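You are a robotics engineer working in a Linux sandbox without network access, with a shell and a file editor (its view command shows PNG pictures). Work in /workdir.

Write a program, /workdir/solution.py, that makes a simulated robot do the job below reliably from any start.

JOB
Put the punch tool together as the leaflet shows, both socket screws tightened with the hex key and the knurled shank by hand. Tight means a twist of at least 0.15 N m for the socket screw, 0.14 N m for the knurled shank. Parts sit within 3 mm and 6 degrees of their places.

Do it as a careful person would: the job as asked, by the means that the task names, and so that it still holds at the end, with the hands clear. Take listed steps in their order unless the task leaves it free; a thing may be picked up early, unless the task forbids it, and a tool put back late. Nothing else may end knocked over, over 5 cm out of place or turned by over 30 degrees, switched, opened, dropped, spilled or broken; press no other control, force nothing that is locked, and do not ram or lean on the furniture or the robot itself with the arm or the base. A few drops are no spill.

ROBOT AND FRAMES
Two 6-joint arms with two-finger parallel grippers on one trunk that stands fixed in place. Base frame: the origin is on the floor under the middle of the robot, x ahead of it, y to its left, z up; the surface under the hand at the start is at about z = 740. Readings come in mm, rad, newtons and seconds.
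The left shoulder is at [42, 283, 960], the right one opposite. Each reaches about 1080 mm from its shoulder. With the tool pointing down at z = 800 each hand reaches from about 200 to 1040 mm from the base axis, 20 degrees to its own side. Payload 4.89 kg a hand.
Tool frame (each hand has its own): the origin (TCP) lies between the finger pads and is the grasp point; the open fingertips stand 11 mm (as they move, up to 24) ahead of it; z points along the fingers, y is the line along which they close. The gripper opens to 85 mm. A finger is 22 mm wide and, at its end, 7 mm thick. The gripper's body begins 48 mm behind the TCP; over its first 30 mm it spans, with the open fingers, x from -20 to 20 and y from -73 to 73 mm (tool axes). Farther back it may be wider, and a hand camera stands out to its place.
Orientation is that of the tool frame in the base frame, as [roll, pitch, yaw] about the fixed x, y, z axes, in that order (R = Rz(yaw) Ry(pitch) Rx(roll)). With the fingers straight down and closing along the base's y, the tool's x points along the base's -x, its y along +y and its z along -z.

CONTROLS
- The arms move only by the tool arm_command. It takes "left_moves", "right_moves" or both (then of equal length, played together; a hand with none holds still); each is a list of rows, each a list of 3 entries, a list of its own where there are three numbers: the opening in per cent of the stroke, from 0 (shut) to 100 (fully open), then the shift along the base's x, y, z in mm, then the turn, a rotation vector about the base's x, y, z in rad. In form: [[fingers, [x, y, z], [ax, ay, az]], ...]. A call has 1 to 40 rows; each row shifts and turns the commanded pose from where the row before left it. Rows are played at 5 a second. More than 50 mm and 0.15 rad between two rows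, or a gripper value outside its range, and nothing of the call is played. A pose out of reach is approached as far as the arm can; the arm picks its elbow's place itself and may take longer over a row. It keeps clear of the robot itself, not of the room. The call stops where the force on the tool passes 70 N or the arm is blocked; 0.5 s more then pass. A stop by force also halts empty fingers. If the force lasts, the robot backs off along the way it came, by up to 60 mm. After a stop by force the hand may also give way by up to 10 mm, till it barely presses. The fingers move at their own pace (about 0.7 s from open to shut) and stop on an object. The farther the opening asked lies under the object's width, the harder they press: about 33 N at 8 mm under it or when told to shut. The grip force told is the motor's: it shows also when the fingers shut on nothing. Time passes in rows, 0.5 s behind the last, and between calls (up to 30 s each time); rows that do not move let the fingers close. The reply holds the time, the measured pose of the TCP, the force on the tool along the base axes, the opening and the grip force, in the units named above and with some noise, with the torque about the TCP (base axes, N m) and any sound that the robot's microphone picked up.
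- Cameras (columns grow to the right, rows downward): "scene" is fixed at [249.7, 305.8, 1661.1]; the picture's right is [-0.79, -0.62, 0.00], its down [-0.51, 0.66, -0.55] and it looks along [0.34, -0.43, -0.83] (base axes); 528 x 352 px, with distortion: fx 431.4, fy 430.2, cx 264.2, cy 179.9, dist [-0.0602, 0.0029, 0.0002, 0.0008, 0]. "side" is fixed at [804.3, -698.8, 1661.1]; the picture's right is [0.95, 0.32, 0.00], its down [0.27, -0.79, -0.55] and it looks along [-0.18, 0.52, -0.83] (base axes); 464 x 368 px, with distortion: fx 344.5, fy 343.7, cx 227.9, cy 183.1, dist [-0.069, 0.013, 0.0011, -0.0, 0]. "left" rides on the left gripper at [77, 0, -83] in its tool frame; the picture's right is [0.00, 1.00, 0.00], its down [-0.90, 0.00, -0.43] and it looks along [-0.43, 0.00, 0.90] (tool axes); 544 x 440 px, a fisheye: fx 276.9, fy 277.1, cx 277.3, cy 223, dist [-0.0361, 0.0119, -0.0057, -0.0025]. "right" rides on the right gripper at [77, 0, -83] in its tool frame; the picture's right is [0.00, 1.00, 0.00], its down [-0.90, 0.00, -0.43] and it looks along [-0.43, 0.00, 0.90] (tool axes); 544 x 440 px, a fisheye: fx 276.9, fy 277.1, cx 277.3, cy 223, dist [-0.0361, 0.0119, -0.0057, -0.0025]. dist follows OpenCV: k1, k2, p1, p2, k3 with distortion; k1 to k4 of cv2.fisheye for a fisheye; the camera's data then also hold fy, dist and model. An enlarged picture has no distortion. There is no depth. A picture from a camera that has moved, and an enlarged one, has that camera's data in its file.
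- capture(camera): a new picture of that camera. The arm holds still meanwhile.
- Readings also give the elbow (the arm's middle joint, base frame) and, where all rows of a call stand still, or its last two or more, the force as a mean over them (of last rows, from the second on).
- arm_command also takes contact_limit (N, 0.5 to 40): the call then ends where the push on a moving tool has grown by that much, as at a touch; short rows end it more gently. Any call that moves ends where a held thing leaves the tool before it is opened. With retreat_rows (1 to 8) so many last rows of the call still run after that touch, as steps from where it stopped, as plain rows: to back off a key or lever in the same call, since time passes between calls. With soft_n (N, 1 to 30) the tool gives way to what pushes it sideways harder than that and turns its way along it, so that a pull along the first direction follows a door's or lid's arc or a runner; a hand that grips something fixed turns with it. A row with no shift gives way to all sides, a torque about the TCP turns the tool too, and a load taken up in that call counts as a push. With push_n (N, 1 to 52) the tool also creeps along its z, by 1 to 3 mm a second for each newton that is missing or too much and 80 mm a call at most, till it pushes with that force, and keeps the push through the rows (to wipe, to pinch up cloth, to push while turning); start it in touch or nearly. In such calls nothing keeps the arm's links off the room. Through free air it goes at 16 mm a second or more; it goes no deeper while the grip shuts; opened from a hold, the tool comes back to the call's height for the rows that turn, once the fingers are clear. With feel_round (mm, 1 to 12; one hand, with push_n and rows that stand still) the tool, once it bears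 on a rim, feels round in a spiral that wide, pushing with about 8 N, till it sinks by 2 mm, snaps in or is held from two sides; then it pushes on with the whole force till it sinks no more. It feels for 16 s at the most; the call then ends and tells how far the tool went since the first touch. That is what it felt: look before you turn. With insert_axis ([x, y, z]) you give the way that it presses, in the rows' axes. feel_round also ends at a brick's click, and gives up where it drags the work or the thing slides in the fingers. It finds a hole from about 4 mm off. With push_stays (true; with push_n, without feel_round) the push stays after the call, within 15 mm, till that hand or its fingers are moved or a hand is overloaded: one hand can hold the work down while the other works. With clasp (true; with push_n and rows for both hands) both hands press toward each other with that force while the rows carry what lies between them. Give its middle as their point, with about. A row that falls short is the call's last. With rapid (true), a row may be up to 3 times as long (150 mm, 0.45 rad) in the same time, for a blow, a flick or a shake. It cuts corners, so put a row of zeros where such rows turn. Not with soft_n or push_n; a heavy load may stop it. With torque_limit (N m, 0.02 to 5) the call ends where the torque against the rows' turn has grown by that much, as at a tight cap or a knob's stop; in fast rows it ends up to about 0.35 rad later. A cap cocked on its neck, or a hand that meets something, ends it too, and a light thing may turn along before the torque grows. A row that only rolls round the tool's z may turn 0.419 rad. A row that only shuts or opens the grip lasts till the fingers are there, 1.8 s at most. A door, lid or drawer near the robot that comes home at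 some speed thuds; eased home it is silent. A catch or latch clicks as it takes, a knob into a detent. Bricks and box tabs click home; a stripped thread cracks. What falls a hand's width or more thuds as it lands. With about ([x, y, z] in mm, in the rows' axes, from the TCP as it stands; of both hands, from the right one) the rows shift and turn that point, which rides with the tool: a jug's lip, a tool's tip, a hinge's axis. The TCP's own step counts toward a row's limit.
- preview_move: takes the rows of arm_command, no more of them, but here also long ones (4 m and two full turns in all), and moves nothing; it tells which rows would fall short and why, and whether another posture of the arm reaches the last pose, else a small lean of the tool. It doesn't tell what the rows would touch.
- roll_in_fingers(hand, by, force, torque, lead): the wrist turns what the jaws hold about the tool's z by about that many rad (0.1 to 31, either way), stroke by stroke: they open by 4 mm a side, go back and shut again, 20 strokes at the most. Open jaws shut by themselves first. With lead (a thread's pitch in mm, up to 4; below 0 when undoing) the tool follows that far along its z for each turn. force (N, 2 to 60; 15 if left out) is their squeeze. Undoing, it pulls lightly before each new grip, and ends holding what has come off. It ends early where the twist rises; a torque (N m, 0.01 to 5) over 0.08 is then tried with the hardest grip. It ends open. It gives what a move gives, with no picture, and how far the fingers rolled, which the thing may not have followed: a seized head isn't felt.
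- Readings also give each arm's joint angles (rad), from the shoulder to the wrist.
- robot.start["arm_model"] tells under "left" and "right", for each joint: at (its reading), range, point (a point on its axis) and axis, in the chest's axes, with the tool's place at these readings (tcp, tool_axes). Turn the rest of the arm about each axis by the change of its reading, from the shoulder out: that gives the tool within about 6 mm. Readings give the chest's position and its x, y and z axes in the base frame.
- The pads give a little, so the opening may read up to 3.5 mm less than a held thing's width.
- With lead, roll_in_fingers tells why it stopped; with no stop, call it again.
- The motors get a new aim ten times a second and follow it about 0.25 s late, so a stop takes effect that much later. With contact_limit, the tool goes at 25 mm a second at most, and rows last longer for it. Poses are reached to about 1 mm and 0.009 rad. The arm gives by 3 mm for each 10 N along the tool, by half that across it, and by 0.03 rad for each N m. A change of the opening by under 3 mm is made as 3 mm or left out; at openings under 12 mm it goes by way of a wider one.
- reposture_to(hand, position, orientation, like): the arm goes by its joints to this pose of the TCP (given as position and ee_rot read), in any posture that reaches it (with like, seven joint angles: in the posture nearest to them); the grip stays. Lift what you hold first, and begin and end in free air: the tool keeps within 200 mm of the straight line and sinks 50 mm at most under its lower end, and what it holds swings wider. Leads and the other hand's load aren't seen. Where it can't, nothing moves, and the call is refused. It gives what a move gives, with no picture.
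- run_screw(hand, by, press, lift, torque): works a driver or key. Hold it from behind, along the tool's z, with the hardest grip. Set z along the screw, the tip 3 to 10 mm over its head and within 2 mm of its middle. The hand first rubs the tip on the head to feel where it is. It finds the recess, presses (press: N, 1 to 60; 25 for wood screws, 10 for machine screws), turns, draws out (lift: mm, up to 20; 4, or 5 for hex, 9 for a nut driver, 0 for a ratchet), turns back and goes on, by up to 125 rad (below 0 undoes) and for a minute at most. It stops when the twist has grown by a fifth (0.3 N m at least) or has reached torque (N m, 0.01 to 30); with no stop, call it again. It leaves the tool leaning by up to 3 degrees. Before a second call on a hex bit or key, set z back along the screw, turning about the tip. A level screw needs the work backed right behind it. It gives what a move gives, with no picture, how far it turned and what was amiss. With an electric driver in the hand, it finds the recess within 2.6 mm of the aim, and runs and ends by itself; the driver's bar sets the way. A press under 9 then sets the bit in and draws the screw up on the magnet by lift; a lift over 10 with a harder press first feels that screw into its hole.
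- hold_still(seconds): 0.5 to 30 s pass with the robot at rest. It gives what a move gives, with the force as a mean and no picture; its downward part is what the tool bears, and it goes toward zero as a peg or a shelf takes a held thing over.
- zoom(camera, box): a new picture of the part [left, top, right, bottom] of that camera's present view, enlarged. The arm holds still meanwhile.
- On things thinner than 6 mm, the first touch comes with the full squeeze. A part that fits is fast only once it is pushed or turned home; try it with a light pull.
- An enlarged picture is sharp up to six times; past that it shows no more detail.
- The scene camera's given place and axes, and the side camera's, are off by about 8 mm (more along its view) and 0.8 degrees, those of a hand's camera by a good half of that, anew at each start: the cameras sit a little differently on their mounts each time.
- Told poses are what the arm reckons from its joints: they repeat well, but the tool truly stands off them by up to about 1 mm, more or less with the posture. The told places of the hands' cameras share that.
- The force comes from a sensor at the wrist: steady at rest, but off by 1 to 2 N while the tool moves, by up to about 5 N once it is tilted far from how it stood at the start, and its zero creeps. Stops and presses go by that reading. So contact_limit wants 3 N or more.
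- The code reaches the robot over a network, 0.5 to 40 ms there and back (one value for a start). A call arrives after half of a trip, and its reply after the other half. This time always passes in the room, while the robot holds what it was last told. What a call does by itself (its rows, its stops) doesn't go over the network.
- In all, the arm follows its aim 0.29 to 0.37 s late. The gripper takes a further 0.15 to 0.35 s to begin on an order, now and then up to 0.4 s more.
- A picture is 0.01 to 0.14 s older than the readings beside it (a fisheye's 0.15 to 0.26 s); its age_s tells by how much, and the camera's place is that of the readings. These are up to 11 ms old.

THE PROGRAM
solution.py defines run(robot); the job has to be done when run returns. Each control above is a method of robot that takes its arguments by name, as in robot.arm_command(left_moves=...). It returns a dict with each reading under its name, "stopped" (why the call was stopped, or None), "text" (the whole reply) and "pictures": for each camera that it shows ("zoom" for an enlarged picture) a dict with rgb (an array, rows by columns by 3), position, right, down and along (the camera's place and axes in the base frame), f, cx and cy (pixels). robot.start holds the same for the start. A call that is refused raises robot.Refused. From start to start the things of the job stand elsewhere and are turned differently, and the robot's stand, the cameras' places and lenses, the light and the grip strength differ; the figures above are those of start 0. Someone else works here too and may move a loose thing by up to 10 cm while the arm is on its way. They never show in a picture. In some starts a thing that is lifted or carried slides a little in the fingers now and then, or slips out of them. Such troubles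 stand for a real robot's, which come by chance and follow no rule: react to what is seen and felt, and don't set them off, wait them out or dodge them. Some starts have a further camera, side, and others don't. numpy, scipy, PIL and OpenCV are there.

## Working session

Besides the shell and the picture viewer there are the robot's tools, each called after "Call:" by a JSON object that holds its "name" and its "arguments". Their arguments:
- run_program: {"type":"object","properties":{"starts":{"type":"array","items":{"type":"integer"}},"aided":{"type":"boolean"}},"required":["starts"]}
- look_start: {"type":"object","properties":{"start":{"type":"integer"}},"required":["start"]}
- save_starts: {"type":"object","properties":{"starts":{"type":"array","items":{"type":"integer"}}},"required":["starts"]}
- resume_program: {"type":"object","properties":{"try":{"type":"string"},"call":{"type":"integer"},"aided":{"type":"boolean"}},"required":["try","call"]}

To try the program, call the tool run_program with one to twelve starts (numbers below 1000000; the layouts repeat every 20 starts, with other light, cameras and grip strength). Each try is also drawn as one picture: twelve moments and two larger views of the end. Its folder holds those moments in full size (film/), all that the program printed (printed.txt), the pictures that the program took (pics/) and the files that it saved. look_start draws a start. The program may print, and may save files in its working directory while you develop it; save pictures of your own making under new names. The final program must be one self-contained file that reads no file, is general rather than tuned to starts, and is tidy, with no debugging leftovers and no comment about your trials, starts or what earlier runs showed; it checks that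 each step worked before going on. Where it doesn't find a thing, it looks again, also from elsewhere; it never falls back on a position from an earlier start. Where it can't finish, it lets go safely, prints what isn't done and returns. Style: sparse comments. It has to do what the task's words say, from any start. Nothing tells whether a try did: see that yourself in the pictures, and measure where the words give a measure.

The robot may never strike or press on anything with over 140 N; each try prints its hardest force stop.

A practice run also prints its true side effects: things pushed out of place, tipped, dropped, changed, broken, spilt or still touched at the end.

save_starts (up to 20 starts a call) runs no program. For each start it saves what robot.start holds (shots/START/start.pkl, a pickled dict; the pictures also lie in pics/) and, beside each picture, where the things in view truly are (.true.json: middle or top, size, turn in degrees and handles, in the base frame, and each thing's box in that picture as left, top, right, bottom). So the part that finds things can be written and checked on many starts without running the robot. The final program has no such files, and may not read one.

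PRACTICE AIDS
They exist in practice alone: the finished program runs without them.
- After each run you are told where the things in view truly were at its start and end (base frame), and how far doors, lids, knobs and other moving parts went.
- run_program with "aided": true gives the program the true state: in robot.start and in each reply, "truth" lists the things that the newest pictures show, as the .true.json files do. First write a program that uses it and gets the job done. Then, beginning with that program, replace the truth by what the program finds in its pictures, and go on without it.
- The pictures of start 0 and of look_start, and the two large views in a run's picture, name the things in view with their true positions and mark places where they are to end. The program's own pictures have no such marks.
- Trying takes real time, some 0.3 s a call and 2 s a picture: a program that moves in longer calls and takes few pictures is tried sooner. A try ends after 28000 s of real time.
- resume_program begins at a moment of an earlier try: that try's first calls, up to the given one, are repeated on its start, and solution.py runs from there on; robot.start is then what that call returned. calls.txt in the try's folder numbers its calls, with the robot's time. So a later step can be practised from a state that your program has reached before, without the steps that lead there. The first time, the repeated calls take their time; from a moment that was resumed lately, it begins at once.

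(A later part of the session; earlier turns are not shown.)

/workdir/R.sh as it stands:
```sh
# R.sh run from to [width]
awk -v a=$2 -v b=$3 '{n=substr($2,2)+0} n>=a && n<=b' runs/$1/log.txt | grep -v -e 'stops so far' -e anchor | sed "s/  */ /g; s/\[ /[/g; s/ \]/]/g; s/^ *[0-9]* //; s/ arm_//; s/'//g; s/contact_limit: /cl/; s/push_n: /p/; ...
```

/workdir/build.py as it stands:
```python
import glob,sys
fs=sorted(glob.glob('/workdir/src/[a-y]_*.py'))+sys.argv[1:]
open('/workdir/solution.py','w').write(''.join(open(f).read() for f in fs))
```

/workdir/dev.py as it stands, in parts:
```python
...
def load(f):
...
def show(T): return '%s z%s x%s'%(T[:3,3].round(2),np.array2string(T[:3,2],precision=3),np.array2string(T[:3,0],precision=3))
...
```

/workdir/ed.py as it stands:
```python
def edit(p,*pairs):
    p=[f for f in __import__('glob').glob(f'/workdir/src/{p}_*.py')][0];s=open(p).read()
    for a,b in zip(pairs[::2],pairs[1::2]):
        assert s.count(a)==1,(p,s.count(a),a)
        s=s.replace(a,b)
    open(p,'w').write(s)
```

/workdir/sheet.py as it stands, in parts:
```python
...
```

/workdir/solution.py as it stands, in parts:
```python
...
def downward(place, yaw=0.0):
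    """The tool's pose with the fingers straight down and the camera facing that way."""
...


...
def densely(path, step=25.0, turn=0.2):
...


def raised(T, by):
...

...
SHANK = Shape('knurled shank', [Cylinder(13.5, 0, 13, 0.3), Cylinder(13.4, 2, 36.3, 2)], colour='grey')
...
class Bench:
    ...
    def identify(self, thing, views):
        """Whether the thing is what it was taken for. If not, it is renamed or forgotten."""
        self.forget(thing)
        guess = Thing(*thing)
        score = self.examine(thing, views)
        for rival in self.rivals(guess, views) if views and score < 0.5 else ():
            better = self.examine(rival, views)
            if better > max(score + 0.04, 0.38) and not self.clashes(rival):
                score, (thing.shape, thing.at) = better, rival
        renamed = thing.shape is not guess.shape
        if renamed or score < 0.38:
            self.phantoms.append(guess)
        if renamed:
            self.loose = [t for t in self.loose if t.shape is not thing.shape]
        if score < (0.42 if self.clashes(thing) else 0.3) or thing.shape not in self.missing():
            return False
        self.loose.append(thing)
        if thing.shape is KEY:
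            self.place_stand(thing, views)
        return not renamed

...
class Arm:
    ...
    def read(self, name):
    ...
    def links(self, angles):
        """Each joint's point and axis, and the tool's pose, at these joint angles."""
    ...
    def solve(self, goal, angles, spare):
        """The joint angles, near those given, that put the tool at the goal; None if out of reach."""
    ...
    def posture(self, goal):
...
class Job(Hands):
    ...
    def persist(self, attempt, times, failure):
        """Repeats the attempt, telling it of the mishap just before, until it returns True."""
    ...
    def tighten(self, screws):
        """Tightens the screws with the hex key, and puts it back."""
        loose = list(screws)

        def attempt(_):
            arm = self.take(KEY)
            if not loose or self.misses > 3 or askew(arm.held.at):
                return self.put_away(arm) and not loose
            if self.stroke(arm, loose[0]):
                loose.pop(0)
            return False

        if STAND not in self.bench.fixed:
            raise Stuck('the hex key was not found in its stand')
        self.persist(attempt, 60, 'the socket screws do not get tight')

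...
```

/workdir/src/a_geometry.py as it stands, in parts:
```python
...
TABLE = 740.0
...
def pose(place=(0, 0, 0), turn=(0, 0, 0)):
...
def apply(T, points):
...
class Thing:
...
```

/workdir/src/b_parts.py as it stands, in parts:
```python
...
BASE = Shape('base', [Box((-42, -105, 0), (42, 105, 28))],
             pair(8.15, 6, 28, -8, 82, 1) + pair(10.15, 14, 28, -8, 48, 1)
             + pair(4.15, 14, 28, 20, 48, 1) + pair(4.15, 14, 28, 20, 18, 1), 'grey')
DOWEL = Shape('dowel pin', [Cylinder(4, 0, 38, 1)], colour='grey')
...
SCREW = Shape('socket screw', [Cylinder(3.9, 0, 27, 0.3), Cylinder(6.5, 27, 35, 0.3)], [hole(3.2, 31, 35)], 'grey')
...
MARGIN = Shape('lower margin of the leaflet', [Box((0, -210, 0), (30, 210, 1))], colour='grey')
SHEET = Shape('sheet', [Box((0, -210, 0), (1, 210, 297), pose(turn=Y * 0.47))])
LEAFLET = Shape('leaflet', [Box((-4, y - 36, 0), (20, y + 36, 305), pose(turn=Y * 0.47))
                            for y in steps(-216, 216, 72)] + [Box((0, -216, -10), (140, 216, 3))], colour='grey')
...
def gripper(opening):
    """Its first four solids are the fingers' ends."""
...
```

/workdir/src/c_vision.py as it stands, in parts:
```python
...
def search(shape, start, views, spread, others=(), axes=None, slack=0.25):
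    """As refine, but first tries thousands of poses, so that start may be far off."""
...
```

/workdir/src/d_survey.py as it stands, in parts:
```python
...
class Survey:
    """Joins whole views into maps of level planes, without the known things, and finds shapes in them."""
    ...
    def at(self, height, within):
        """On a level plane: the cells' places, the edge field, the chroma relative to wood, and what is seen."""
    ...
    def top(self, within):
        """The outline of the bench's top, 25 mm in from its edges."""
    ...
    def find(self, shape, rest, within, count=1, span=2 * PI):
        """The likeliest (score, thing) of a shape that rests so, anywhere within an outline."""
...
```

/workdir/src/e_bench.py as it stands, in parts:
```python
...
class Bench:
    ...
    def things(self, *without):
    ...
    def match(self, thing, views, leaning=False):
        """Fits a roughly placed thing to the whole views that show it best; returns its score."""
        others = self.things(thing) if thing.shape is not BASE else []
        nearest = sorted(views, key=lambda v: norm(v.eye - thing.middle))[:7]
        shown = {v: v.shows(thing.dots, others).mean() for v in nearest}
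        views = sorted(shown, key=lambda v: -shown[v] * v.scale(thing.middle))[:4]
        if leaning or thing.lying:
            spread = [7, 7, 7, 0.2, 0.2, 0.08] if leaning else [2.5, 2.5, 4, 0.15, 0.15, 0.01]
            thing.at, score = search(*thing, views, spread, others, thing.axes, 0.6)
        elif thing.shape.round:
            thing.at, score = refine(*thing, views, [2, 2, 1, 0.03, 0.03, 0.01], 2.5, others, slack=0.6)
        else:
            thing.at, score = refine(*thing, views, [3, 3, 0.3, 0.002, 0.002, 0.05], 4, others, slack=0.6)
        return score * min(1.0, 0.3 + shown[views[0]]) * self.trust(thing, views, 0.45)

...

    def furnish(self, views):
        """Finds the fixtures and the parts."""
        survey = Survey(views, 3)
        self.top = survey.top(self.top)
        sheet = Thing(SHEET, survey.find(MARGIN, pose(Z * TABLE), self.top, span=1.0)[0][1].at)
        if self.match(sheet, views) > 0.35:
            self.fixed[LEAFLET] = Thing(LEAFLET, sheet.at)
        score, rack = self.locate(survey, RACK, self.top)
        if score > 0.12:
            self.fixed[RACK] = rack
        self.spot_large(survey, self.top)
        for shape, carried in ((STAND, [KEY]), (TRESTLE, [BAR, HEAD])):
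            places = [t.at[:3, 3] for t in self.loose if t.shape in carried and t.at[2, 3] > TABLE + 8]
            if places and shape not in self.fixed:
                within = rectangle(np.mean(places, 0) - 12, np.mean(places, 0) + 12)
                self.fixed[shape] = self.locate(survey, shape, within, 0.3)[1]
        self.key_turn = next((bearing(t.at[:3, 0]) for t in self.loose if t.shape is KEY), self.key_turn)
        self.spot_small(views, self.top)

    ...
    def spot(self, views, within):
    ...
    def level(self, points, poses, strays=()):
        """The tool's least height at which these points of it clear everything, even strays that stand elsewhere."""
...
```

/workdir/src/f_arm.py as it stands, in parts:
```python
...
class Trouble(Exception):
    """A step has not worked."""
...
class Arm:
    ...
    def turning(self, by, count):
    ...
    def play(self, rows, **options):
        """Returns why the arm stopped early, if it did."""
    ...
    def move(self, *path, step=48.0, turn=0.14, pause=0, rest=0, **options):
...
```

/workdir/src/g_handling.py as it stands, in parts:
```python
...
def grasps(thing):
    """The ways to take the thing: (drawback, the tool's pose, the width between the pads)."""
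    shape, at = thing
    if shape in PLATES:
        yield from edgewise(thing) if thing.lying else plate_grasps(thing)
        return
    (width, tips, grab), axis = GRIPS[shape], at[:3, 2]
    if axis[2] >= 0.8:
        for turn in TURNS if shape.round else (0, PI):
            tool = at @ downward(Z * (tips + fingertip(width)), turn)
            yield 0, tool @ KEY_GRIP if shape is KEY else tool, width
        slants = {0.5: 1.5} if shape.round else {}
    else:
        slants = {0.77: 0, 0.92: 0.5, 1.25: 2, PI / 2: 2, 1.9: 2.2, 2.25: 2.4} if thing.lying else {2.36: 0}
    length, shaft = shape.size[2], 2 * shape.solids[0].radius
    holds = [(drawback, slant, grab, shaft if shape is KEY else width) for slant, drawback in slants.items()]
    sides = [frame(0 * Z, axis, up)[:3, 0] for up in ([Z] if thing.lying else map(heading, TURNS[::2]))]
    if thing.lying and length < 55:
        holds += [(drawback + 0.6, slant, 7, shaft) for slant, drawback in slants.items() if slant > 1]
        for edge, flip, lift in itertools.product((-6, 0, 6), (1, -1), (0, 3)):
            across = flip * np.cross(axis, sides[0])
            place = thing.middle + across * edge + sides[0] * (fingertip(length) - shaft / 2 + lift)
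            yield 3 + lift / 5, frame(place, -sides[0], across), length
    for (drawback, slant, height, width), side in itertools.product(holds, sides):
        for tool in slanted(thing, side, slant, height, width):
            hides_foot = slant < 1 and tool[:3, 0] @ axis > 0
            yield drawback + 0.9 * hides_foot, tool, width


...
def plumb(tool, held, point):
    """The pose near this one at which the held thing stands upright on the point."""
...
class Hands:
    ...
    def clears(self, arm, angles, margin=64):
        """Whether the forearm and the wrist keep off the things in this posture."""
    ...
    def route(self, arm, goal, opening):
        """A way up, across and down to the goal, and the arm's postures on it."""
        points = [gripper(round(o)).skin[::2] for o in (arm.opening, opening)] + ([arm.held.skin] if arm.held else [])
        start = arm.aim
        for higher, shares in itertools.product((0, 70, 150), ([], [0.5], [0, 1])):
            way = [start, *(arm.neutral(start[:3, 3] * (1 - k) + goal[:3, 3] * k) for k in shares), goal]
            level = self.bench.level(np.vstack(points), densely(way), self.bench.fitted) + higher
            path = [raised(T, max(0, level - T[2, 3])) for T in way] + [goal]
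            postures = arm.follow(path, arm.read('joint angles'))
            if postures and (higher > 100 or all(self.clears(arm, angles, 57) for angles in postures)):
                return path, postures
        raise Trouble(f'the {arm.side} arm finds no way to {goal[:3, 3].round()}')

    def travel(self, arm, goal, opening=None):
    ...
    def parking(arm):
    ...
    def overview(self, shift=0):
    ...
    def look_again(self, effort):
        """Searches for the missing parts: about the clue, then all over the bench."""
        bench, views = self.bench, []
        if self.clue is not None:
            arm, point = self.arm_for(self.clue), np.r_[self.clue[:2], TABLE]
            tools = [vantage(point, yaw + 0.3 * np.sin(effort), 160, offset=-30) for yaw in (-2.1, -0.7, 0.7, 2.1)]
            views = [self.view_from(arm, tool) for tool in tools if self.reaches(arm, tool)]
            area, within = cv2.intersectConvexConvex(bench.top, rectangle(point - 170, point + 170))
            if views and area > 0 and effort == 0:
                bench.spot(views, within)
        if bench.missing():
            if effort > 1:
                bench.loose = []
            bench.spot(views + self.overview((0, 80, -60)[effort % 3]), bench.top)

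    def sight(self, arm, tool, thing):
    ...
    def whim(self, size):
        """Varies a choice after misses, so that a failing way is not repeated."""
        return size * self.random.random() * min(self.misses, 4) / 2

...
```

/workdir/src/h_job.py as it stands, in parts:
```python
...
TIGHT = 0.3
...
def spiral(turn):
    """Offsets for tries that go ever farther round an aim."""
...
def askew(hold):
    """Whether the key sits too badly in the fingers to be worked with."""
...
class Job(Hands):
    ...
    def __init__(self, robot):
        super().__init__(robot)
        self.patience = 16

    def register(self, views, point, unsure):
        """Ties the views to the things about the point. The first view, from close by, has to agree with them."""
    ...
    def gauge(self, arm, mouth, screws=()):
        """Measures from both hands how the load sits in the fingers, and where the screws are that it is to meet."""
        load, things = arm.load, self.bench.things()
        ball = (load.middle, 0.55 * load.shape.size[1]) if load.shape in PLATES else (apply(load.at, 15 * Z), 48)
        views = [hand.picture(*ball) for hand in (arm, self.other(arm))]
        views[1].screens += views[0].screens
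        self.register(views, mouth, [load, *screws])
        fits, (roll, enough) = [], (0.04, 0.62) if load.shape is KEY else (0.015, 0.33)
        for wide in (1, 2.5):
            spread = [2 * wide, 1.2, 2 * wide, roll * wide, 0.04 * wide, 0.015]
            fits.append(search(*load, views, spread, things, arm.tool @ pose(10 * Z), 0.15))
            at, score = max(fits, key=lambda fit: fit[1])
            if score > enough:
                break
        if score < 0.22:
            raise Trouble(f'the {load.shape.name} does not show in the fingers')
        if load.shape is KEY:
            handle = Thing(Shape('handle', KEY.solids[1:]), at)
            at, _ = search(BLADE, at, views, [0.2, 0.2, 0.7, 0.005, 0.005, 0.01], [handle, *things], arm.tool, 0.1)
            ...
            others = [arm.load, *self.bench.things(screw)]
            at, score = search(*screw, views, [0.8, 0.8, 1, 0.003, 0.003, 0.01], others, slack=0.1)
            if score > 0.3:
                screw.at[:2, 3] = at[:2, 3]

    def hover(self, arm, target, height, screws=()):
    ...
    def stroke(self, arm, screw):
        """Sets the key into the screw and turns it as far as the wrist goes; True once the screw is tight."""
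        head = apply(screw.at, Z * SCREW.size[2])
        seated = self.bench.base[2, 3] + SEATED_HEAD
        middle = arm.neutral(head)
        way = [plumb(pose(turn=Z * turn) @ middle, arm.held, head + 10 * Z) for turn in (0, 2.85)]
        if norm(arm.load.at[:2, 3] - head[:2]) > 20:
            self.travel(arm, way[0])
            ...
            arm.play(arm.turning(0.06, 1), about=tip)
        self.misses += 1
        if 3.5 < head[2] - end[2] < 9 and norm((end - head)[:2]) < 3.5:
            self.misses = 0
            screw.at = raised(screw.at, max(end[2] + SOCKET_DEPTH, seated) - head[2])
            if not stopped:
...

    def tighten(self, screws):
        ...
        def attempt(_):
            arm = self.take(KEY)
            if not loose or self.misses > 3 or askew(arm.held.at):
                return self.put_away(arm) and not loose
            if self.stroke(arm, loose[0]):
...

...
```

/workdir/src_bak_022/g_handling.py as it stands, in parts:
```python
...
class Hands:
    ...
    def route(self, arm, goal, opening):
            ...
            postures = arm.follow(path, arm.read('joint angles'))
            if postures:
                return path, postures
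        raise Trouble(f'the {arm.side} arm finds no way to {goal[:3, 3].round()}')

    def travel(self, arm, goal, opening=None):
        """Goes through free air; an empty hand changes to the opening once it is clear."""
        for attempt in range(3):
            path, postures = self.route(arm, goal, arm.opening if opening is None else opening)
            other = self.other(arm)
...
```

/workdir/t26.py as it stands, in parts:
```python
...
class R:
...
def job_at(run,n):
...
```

```bash
cd /workdir && cat > t41.py <<'E'
exec(open('/workdir/t26.py').read().split("if __name__")[0])
j=job_at('030_start166',61);a=j.arms[0]
T=downward((635.4,-200.9,828.6),-.3)
q=a.posture(T);print(q)
goal=j.parking(a)
print(a.posture(goal))
path=[raised(T,60),goal]
ang=q
for g in densely([a.links(q)[2],*path],60,.35)[1:]:
    n=a.solve(g,ang,-0.02);print(g[:3,3].round(),n if n is None else n.round(2), a.solve(g,ang,-5).round(2));ang=a.solve(g,ang,-5)
print(a.model['range'])
E
python3 t41.py; ls shots | tr '\n' ' '; grep -n 'park' runs/030_start166/log.txt | head -5; diff <(grep -A12 'def route' runs/030_start166/solution.py) <(grep -A12 'def route' src/g_handling.py)
```

```text
[0.66 1.01 0.   0.86 1.87 1.57 0.36]
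[-0.34 -0.03  0.    1.81  1.78  1.57 -0.34]
[ 635. -201.  889.] [0.66 0.97 0.   0.78 1.75 1.57 0.36] [0.66 0.97 0.   0.78 1.75 1.57 0.36]
[ 628. -147.  903.] [0.62 0.83 0.   1.01 1.84 1.57 0.34] [0.62 0.83 0.   1.01 1.84 1.57 0.34]
[621. -92. 917.] [0.56 0.71 0.   1.19 1.89 1.57 0.31] [0.56 0.71 0.   1.19 1.89 1.57 0.31]
[614. -38. 931.] [0.5  0.6  0.   1.33 1.93 1.57 0.28] [0.5  0.6  0.   1.33 1.93 1.57 0.28]
[607.  16. 946.] [0.44 0.5  0.   1.46 1.95 1.57 0.24] [0.44 0.5  0.   1.46 1.95 1.57 0.24]
[600.  70. 960.] [0.36 0.4  0.   1.56 1.96 1.57 0.19] [0.36 0.4  0.   1.56 1.96 1.57 0.19]
[593. 125. 974.] [0.28 0.31 0.   1.64 1.96 1.57 0.13] [0.28 0.31 0.   1.64 1.96 1.57 0.13]
[586. 179. 989.] [0.2  0.23 0.   1.71 1.94 1.57 0.07] [0.2  0.23 0.   1.71 1.94 1.57 0.07]
[ 578.  233. 1003.] [0.1  0.16 0.   1.77 1.92 1.57 0.  ] [0.1  0.16 0.   1.77 1.92 1.57 0.  ]
[ 571.  287. 1017.] [-0.    0.09  0.    1.8   1.89  1.57 -0.08] [-0.    0.09  0.    1.8   1.89  1.57 -0.08]
[ 564.  342. 1031.] [-0.11  0.04  0.    1.82  1.86  1.57 -0.16] [-0.11  0.04  0.    1.82  1.86  1.57 -0.16]
[ 557.  396. 1046.] [-0.22 -0.    0.    1.82  1.82  1.57 -0.25] [-0.22 -0.    0.    1.82  1.82  1.57 -0.25]
[ 550.  450. 1060.] [-0.34 -0.03  0.    1.81  1.78  1.57 -0.34] [-0.34 -0.03  0.    1.81  1.78  1.57 -0.34]
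[[-2.97  2.97]
 [-1.66  1.95]
 [ 0.    0.  ]
 [ 0.03  2.86]
 [-1.15  4.76]
 [-2.97  2.97]
 [-3.05  3.05]]
0 1 10 11 12 13 14 15 16 17 18 19 2 3 4 5 6 7 8 9 3:   5 #4 >park right
5:   8 #5 park = None
15:  25 #13 >park left
17:  31 #14 park = None
63: 142 #61 >park left
```

```bash
cd /workdir && cat > t41.py <<'E'
exec(open('/workdir/t26.py').read().split("if __name__")[0])
R.start=pickle.load(open('shots/6/start.pkl','rb'))
j=job_at('030_start166',61);a=j.arms[0]
print(R.start['chest position'])
for yaw in (-.55,0):
    T=downward((635.4,-200.9,828.6),yaw)
    q=a.posture(T);print(q)
    a.readings['left_joint angles']=q;a.aim=T;a.readings['left_opening']=8
    a.held=Thing(DOWEL,inv(T)@pose((635.4,-200.9,780)))
    goal=j.parking(a)
    pts=np.vstack([gripper(8).skin,a.held.skin])
    print(j.bench.level(pts,densely([T,goal])))
    try: print([show(p) for p in j.route(a,goal,8)[0]])
    except Trouble as e: print(e)
print([(t.shape.name,t.at[:3,3].round()) for t in j.bench.fixed.values()])
E
python3 t41.py
```

```text
[0.1, 0.0, 959.9]
[0.66 1.01 0.   0.86 1.87 1.57 0.11]
956.3493511832219
the left arm finds no way to [ 550.  450. 1060.]
[0.66 1.01 0.   0.86 1.87 1.57 0.66]
956.3493511832219
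the left arm finds no way to [ 550.  450. 1060.]
[('base', array([ 608., -151.,  740.])), ('leaflet', array([ 857., -153.,  740.])), ('rack', array([689., 113., 740.])), ('key stand', array([570., 238., 740.])), ('trestle', array([ 729., -428.,  740.]))]
```

```bash
cd /workdir && cat >> t41.py <<'E'
path=[raised(T,128),goal,goal];ang=q
for g in densely([a.links(q)[2],*path],60,.35)[1:]:
    n=a.solve(g,ang,-0.02);print(g[:3,3].round(),n if n is None else n.round(2));ang=ang if n is None else n
E
python3 t41.py | tail -20; sed -n 75,92p src/a_geometry.py
```

```text
[0.66 1.01 0.   0.86 1.87 1.57 0.66]
956.3493511832219
the left arm finds no way to [ 550.  450. 1060.]
[('base', array([ 608., -151.,  740.])), ('leaflet', array([ 857., -153.,  740.])), ('rack', array([689., 113., 740.])), ('key stand', array([570., 238., 740.])), ('trestle', array([ 729., -428.,  740.]))]
[ 635. -200.  871.] [0.66 0.97 0.   0.82 1.79 1.57 0.66]
[ 635. -201.  914.] [0.66 0.95 0.   0.76 1.7  1.57 0.66]
[ 635. -201.  957.] [0.66 0.94 0.   0.67 1.61 1.57 0.66]
[ 628. -147.  965.] [0.62 0.79 0.   0.91 1.7  1.57 0.62]
[621. -92. 974.] [0.56 0.67 0.   1.1  1.77 1.57 0.56]
[614. -38. 982.] [0.5  0.56 0.   1.26 1.82 1.57 0.5 ]
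[607.  16. 991.] [0.44 0.46 0.   1.39 1.85 1.57 0.44]
[ 600.   70. 1000.] [0.36 0.37 0.   1.5  1.87 1.57 0.37]
[ 593.  125. 1008.] [0.28 0.29 0.   1.59 1.87 1.57 0.28]
[ 586.  179. 1017.] [0.2  0.21 0.   1.66 1.87 1.57 0.2 ]
[ 578.  233. 1026.] [0.1  0.14 0.   1.72 1.86 1.57 0.1 ]
[ 571.  287. 1034.] [-0.    0.08  0.    1.77  1.85  1.57 -0.  ]
[ 564.  342. 1043.] [-0.11  0.03  0.    1.8   1.83  1.57 -0.11]
[ 557.  396. 1051.] [-0.22 -0.    0.    1.81  1.81  1.57 -0.22]
[ 550.  450. 1060.] [-0.34 -0.03  0.    1.81  1.78  1.57 -0.34]
[ 550.  450. 1060.] [-0.34 -0.03  0.    1.81  1.78  1.57 -0.34]
    """Poses on the straight way from A to B, without A."""
    shift, spin = B[:3, 3] - A[:3, 3], turn_between(A, B)
    shares = np.linspace(0, 1, int(max(norm(shift) / step, norm(spin) / turn)) + 2)[1:]
    return [pose(k * shift) @ turned_about(A[:3, 3], k * spin) @ A for k in shares]


def densely(path, step=25.0, turn=0.2):
    return [path[0]] + [T for A, B in zip(path, path[1:]) for T in between(A, B, step, turn)]


def raised(T, by):
    return pose(Z * by) @ T


def on_table(T):
    return pose((*T[:2, 3], TABLE), Z * bearing(T[:3, 0]))
```

```bash
cd /workdir && PYTHONPATH=. python3 - <<'E'
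from ed import edit
edit('h',
"""        self.patience = 16
""","""        self.patience = 16
        self.tries, self.aside = 0, np.zeros(3)
""",
"""            at, score = search(*screw, views, [0.8, 0.8, 1, 0.003, 0.003, 0.01], others, slack=0.1)
            if score > 0.3:
                screw.at[:2, 3] = at[:2, 3]
""","""            at, score = search(*screw, views, [0.8, 0.8, 1.5, 0.003, 0.003, 0.01], others, slack=0.1)
            if score > 0.3:
                screw.at[:3, 3] = at[:3, 3]
""",
"""        head = apply(screw.at, Z * SCREW.size[2])
        arm.move(plumb(arm.tool, arm.held, head + 1.5 * Z + spiral(self.misses)), step=5, rest=2)
        zero, tip = arm.twist, (arm.load.at[:3, 3] - arm.place).tolist()
        stopped = arm.play(arm.turning(-0.14, 40), push_n=4, torque_limit=TIGHT, about=tip)
""","""        head, aside = apply(screw.at, Z * SCREW.size[2]), self.aside + spiral((self.tries - 1) % 12)
        arm.move(plumb(arm.tool, arm.held, head + 1.5 * Z + aside), step=5, rest=2)
        zero, tip = arm.twist, (arm.load.at[:3, 3] - arm.place).tolist()
        stopped = arm.play(arm.turning(-0.14, 40), push_n=min(2 + 2 * self.tries, 8), torque_limit=TIGHT, about=tip)
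""",
"""        self.misses += 1
        if 3.5 < head[2] - end[2] < 9 and norm((end - head)[:2]) < 3.5:
            self.misses = 0
""","""        if 3.5 < head[2] - end[2] < 9 and norm((end - head)[:2]) < 3.5:
            self.tries, self.aside = 0, 0.7 * aside
""",
"""            if not loose or self.misses > 3 or askew(arm.held.at):
""","""            self.tries += 1
            if not loose or self.tries % 7 == 0 or askew(arm.held.at):
""")
edit('g',
"slant, 7, shaft)","slant, 5, shaft)",
"min(self.misses, 4) / 2","min(self.misses, 8) / 2",
"""        start = arm.aim
        for higher""","""        start, found = arm.aim, None
        for higher""",
"""            if postures and (higher > 100 or all(self.clears(arm, angles, 57) for angles in postures)):
                return path, postures
        raise Trouble(f'the {arm.side} arm finds no way to {goal[:3, 3].round()}')
""","""            if postures:
                found = path, postures
                if higher > 100 or all(self.clears(arm, angles, 57) for angles in postures):
                    break
        if found is None:
            raise Trouble(f'the {arm.side} arm finds no way to {goal[:3, 3].round()}')
        return found
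""",
"""            if effort > 1:
                bench.loose = []
            bench.spot(views + self.overview((0, 80, -60)[effort % 3]), bench.top)
""","""            views += self.overview((0, 80, -60)[effort % 3])
            if effort > 1:
                bench.loose = []
                bench.place_leaflet(Survey(views, 3))
            bench.spot(views, bench.top)
""")
edit('e',
'''    def furnish(self, views):
        """Finds the fixtures and the parts."""
        survey = Survey(views, 3)
        self.top = survey.top(self.top)
        sheet = Thing(SHEET, survey.find(MARGIN, pose(Z * TABLE), self.top, span=1.0)[0][1].at)
        if self.match(sheet, views) > 0.35:
            self.fixed[LEAFLET] = Thing(LEAFLET, sheet.at)
''','''    def place_leaflet(self, survey):
        sheet = Thing(SHEET, survey.find(MARGIN, pose(Z * TABLE), self.top, span=1.0)[0][1].at)
        if self.match(sheet, survey.views) > 0.35:
            self.fixed[LEAFLET] = Thing(LEAFLET, sheet.at)

    def furnish(self, views):
        """Finds the fixtures and the parts."""
        survey = Survey(views, 3)
        self.top = survey.top(self.top)
        self.place_leaflet(survey)
''',
"others = self.things(thing) if thing.shape is not BASE else []","others = self.things(thing) if thing.shape not in (BASE, SHEET) else []")
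E
sed -n 84,100p dev.py; n=$(grep -m1 'pick.*socket screw.*False' runs/030_start162/log.txt | awk '{print substr($2,2)}'); sh R.sh 030_start162 $((n-8)) $((n)) 220
```

```text
def captures(run,a,b_):
    b,cs=bench_at(run,max(b_,60))
    calls=[l.split() for l in open(f'/workdir/runs/{run}/calls.txt')];out={}
    for k in [int(c[0]) for c in calls if c[-1]=='capture' and a<=int(c[0])<=b_]:
        f=pic_of(run,k);c=load(f);out[k]=View(c,cs['left' if 'left' in f else 'right'],[Thing(gripper(85),tool_of(c))])
    return out
#323 guess <socket screw [655.1 -31.2 739.6] z[0.966 0.208 0.156]> True 0.52
#323 examine <socket screw [655.3 -31. 743.] z[0.964 0.219 0.149]> 0.52
#323 TRUE [672.1 -27.2 745.6] [([671.0, -27.0, 745.0], 83)]
#323 plan_grasp left <socket screw [655.3 -31. 743.] z[0.964 0.219 0.149]> = ([667. -28.3 766.6] z[0.145 0.033 -0.989], 7.80, 4)
#324 . l 1 [672.9 -13.3 839.8] F [0.4 0.2 0.4] Tz -0.02 op 84.7 q-1.2 
#325 . l 1 [673.3 -13.4 840.5] F [0.8 -0.1 0.3] Tz -0.01 op 11.5 q-1.2 
#326 . l 20 [667.1 -28.4 820.3] F [0.6 0.3 0.4] Tz 0.01 op 11.5 q0.7 
#327 . l 11 {cl5} [667.2 -28.3 768.4] F [-0.1 0.7 3.7] Tz 0.02 op 12.9 q0.7 
#328 search socket screw 1 d [-0.5 0. -0.1] a 0.009 s 0.48
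#329 . l 1 [667.2 -28.4 767.5] F [0.3 0.5 2.7] Tz 0.02 op 12.9 q0.7 
#330 . l 1 [667.3 -28.2 766.5] F [0.5 -0.2 0.3] Tz 0.01 op 16.3 q0.7 
#331 . l 6 [666.9 -28. 820.3] F [0.4 0.1 0.3] Tz -0.01 op 16.3 q0.7 
#331 pick left <socket screw [655.3 -31. 743.] z[0.964 0.219 0.149]> [667. -28.3 766.6] z[0.145 0.033 -0.989] 7.80 4 = False
#331 >look_again 0
```

```bash
cd /workdir && grep -c -e 'self.tries' src/h_job.py && grep -c place_leaflet src/e_bench.py src/g_handling.py; grep -h ' examine <' runs/02[89]_*/log.txt | sed 's/.*examine <\([a-z ]*\) \[.*> /\1,/' | python3 -c "
import sys,collections,numpy as np
d=collections.defaultdict(list)
for l in sys.stdin: a,b=l.split(',');d[a].append(float(b))
for k,v in d.items(): print(k,len(v),np.sort(v)[:6],np.median(v))"; grep -h 'guess <dowel' runs/030_*/log.txt | sed 's/  */ /g' | awk '{print}' | grep -e 'True 0.[234]' | cut -c1-140
```

```text
6
src/e_bench.py:2
src/g_handling.py:1
dowel pin 48 [0.59 0.6  0.6  0.6  0.6  0.61] 0.645
die button 50 [0.6  0.6  0.61 0.61 0.62 0.62] 0.65
stripper plate 30 [0.51 0.53 0.53 0.54 0.54 0.54] 0.57
socket screw 76 [0.47 0.47 0.48 0.49 0.5  0.5 ] 0.56
hex key 34 [0.61 0.63 0.63 0.63 0.64 0.64] 0.655
guide pillar 54 [0.1  0.29 0.48 0.49 0.5  0.51] 0.54
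die spring 56 [0.03 0.53 0.55 0.57 0.6  0.67] 0.725
guide bush 56 [0.22 0.24 0.24 0.24 0.24 0.27] 0.665
punch bar 23 [0.53 0.53 0.54 0.55 0.56 0.57] 0.58
round punch 52 [0.05 0.61 0.61 0.61 0.62 0.62] 0.64
head plate 23 [0.57 0.59 0.59 0.6  0.61 0.61] 0.62
knurled shank 35 [0.   0.   0.4  0.4  0.4  0.41] 0.45
 250 #112 guess <dowel pin [ 775.9 -231.9 763.6] z[-0.154 -0.973 0.172]> True 0.41 0.49 0.49 0.32
 303 #130 guess <dowel pin [ 776.1 -228.4 762.2] z[-0.026 -0.998 0.063]> True 0.44 0.35 0.44 0.33
 363 #148 guess <dowel pin [ 780.5 -229.1 762. ] z[-0.066 -0.994 0.092]> True 0.46 0.47 0.46 0.32
 420 #167 guess <dowel pin [ 737.2 -383. 764.1] z[-0.328 -0.941 -0.088]> True 0.36 0.36 0.39 0.31
 965 #370 guess <dowel pin [ 464.9 -137.8 753.4] z[ 0.602 -0.789 -0.125]> True 0.41 0.45 0.41 0.36
1081 #416 guess <dowel pin [ 461.7 -140.6 753.4] z[ 0.64 -0.756 -0.135]> True 0.42 0.41 0.43 0.37
1193 #462 guess <dowel pin [ 485.2 -169.1 750.4] z[-0.621 0.742 0.252]> True 0.37 0.36 0.36 0.32
1248 #484 guess <dowel pin [ 461.9 -140.8 755. ] z[ 0.625 -0.767 -0.145]> True 0.42 0.42 0.41 0.37
1296 #505 guess <dowel pin [ 461.7 -141. 754.9] z[ 0.6 -0.8 -0.006]> True 0.38 0.38 0.38 0.33
 288 #134 guess <dowel pin [ 694.6 -184.5 757.5] z[-0.125 -0.985 0.116]> True 0.39 0.42 0.37 0.29
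 450 #201 guess <dowel pin [ 689.8 -178.8 761.7] z[-0.018 -0.995 0.102]> True 0.40 0.41 0.40 0.32
 584 #247 guess <dowel pin [672.8 -26.3 755.3] z[ 0.957 -0.29 0.006]> True 0.33 0.41 0.41 0.29
 718 #306 guess <dowel pin [663.6 -26.3 753.8] z[-0.155 -0.988 -0. ]> True 0.32 0.32 0.37 0.29
 784 #326 guess <dowel pin [659.3 -26.6 742.3] z[-0.15 -0.986 0.077]> True 0.36 0.36 0.36 0.29
 838 #347 guess <dowel pin [659. -43. 743.3] z[-0.079 -0.997 0.025]> True 0.38 0.44 0.43 0.29
 876 #359 guess <dowel pin [659.2 -43.4 742.8] z[-0.082 -0.994 0.073]> True 0.38 0.47 0.46 0.29
 913 #371 guess <dowel pin [659.1 -43.3 742.4] z[-0.076 -0.994 0.075]> True 0.39 0.48 0.43 0.29
 951 #383 guess <dowel pin [659. -43.3 742.9] z[-0.077 -0.995 0.07 ]> True 0.34 0.46 0.52 0.29
 230 #104 guess <dowel pin [476.5 107.4 751.3] z[-0.721 -0.627 0.295]> True 0.25 0.55 0.44 0.35
 280 #123 guess <dowel pin [493.3 190. 752. ] z[ 0.744 -0.668 0.025]> True 0.39 0.42 0.42 0.31
 338 #144 guess <dowel pin [524.7 169.3 752.8] z[-0.747 0.663 -0.052]> True 0.38 0.39 0.39 0.32
 402 #167 guess <dowel pin [520.2 168.4 752.7] z[-0.799 0.594 -0.091]> True 0.42 0.42 0.42 0.32
 464 #189 guess <dowel pin [518.3 165.6 739.7] z[-0.801 0.595 -0.067]> True 0.36 0.37 0.37 0.30
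 515 #210 guess <dowel pin [518.4 165.8 740.3] z[-0.798 0.598 -0.08 ]> True 0.36 0.38 0.37 0.29
 657 #269 guess <dowel pin [489.8 126.6 750.5] z[-0.804 0.59 -0.081]> True 0.45 0.46 0.46 0.34
 725 #291 guess <dowel pin [516.3 161.9 755.3] z[-0.795 0.604 -0.05 ]> True 0.40 0.43 0.40 0.33
 791 #316 guess <dowel pin [470.6 157.1 753.6] z[ 0.541 0.773 -0.333]> True 0.30 0.40 0.40 0.26
 849 #336 guess <dowel pin [489.3 124.3 746.3] z[-0.829 0.556 -0.055]> True 0.32 0.32 0.33 0.26
 912 #358 guess <dowel pin [514.3 160.7 755.8] z[-0.822 0.565 -0.066]> True 0.41 0.40 0.40 0.32
 973 #380 guess <dowel pin [519.4 165.8 750.9] z[-0.835 0.551 -0.01 ]> True 0.37 0.38 0.38 0.28
1036 #402 guess <dowel pin [520.2 164.8 750.3] z[-0.825 0.559 0.084]> True 0.40 0.40 0.40 0.34
```

```bash
cd /workdir && PYTHONPATH=. python3 - <<'E'
from ed import edit
edit('e',"if renamed or score < 0.38:","if renamed or score < (0.38 if thing.shape is SHANK else 0.45):")
edit('h',"self.persist(attempt, 60, 'the socket","self.persist(attempt, 90, 'the socket")
E
awk 'length>120{print FILENAME": "FNR}' src/[a-y]_*.py; python3 build.py src/z_debug.py exp/inject.py && python3 -c "import ast;ast.parse(open('solution.py').read())"; ls -d runs/030_* | tr '\n' ' '
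```

```text
src/g_handling.py: 20
runs/030_start160 runs/030_start161 runs/030_start162 runs/030_start163 runs/030_start164 runs/030_start166 runs/030_start168 runs/030_start169 runs/030_start172 runs/030_start176 runs/030_start178 runs/030_start179 
```

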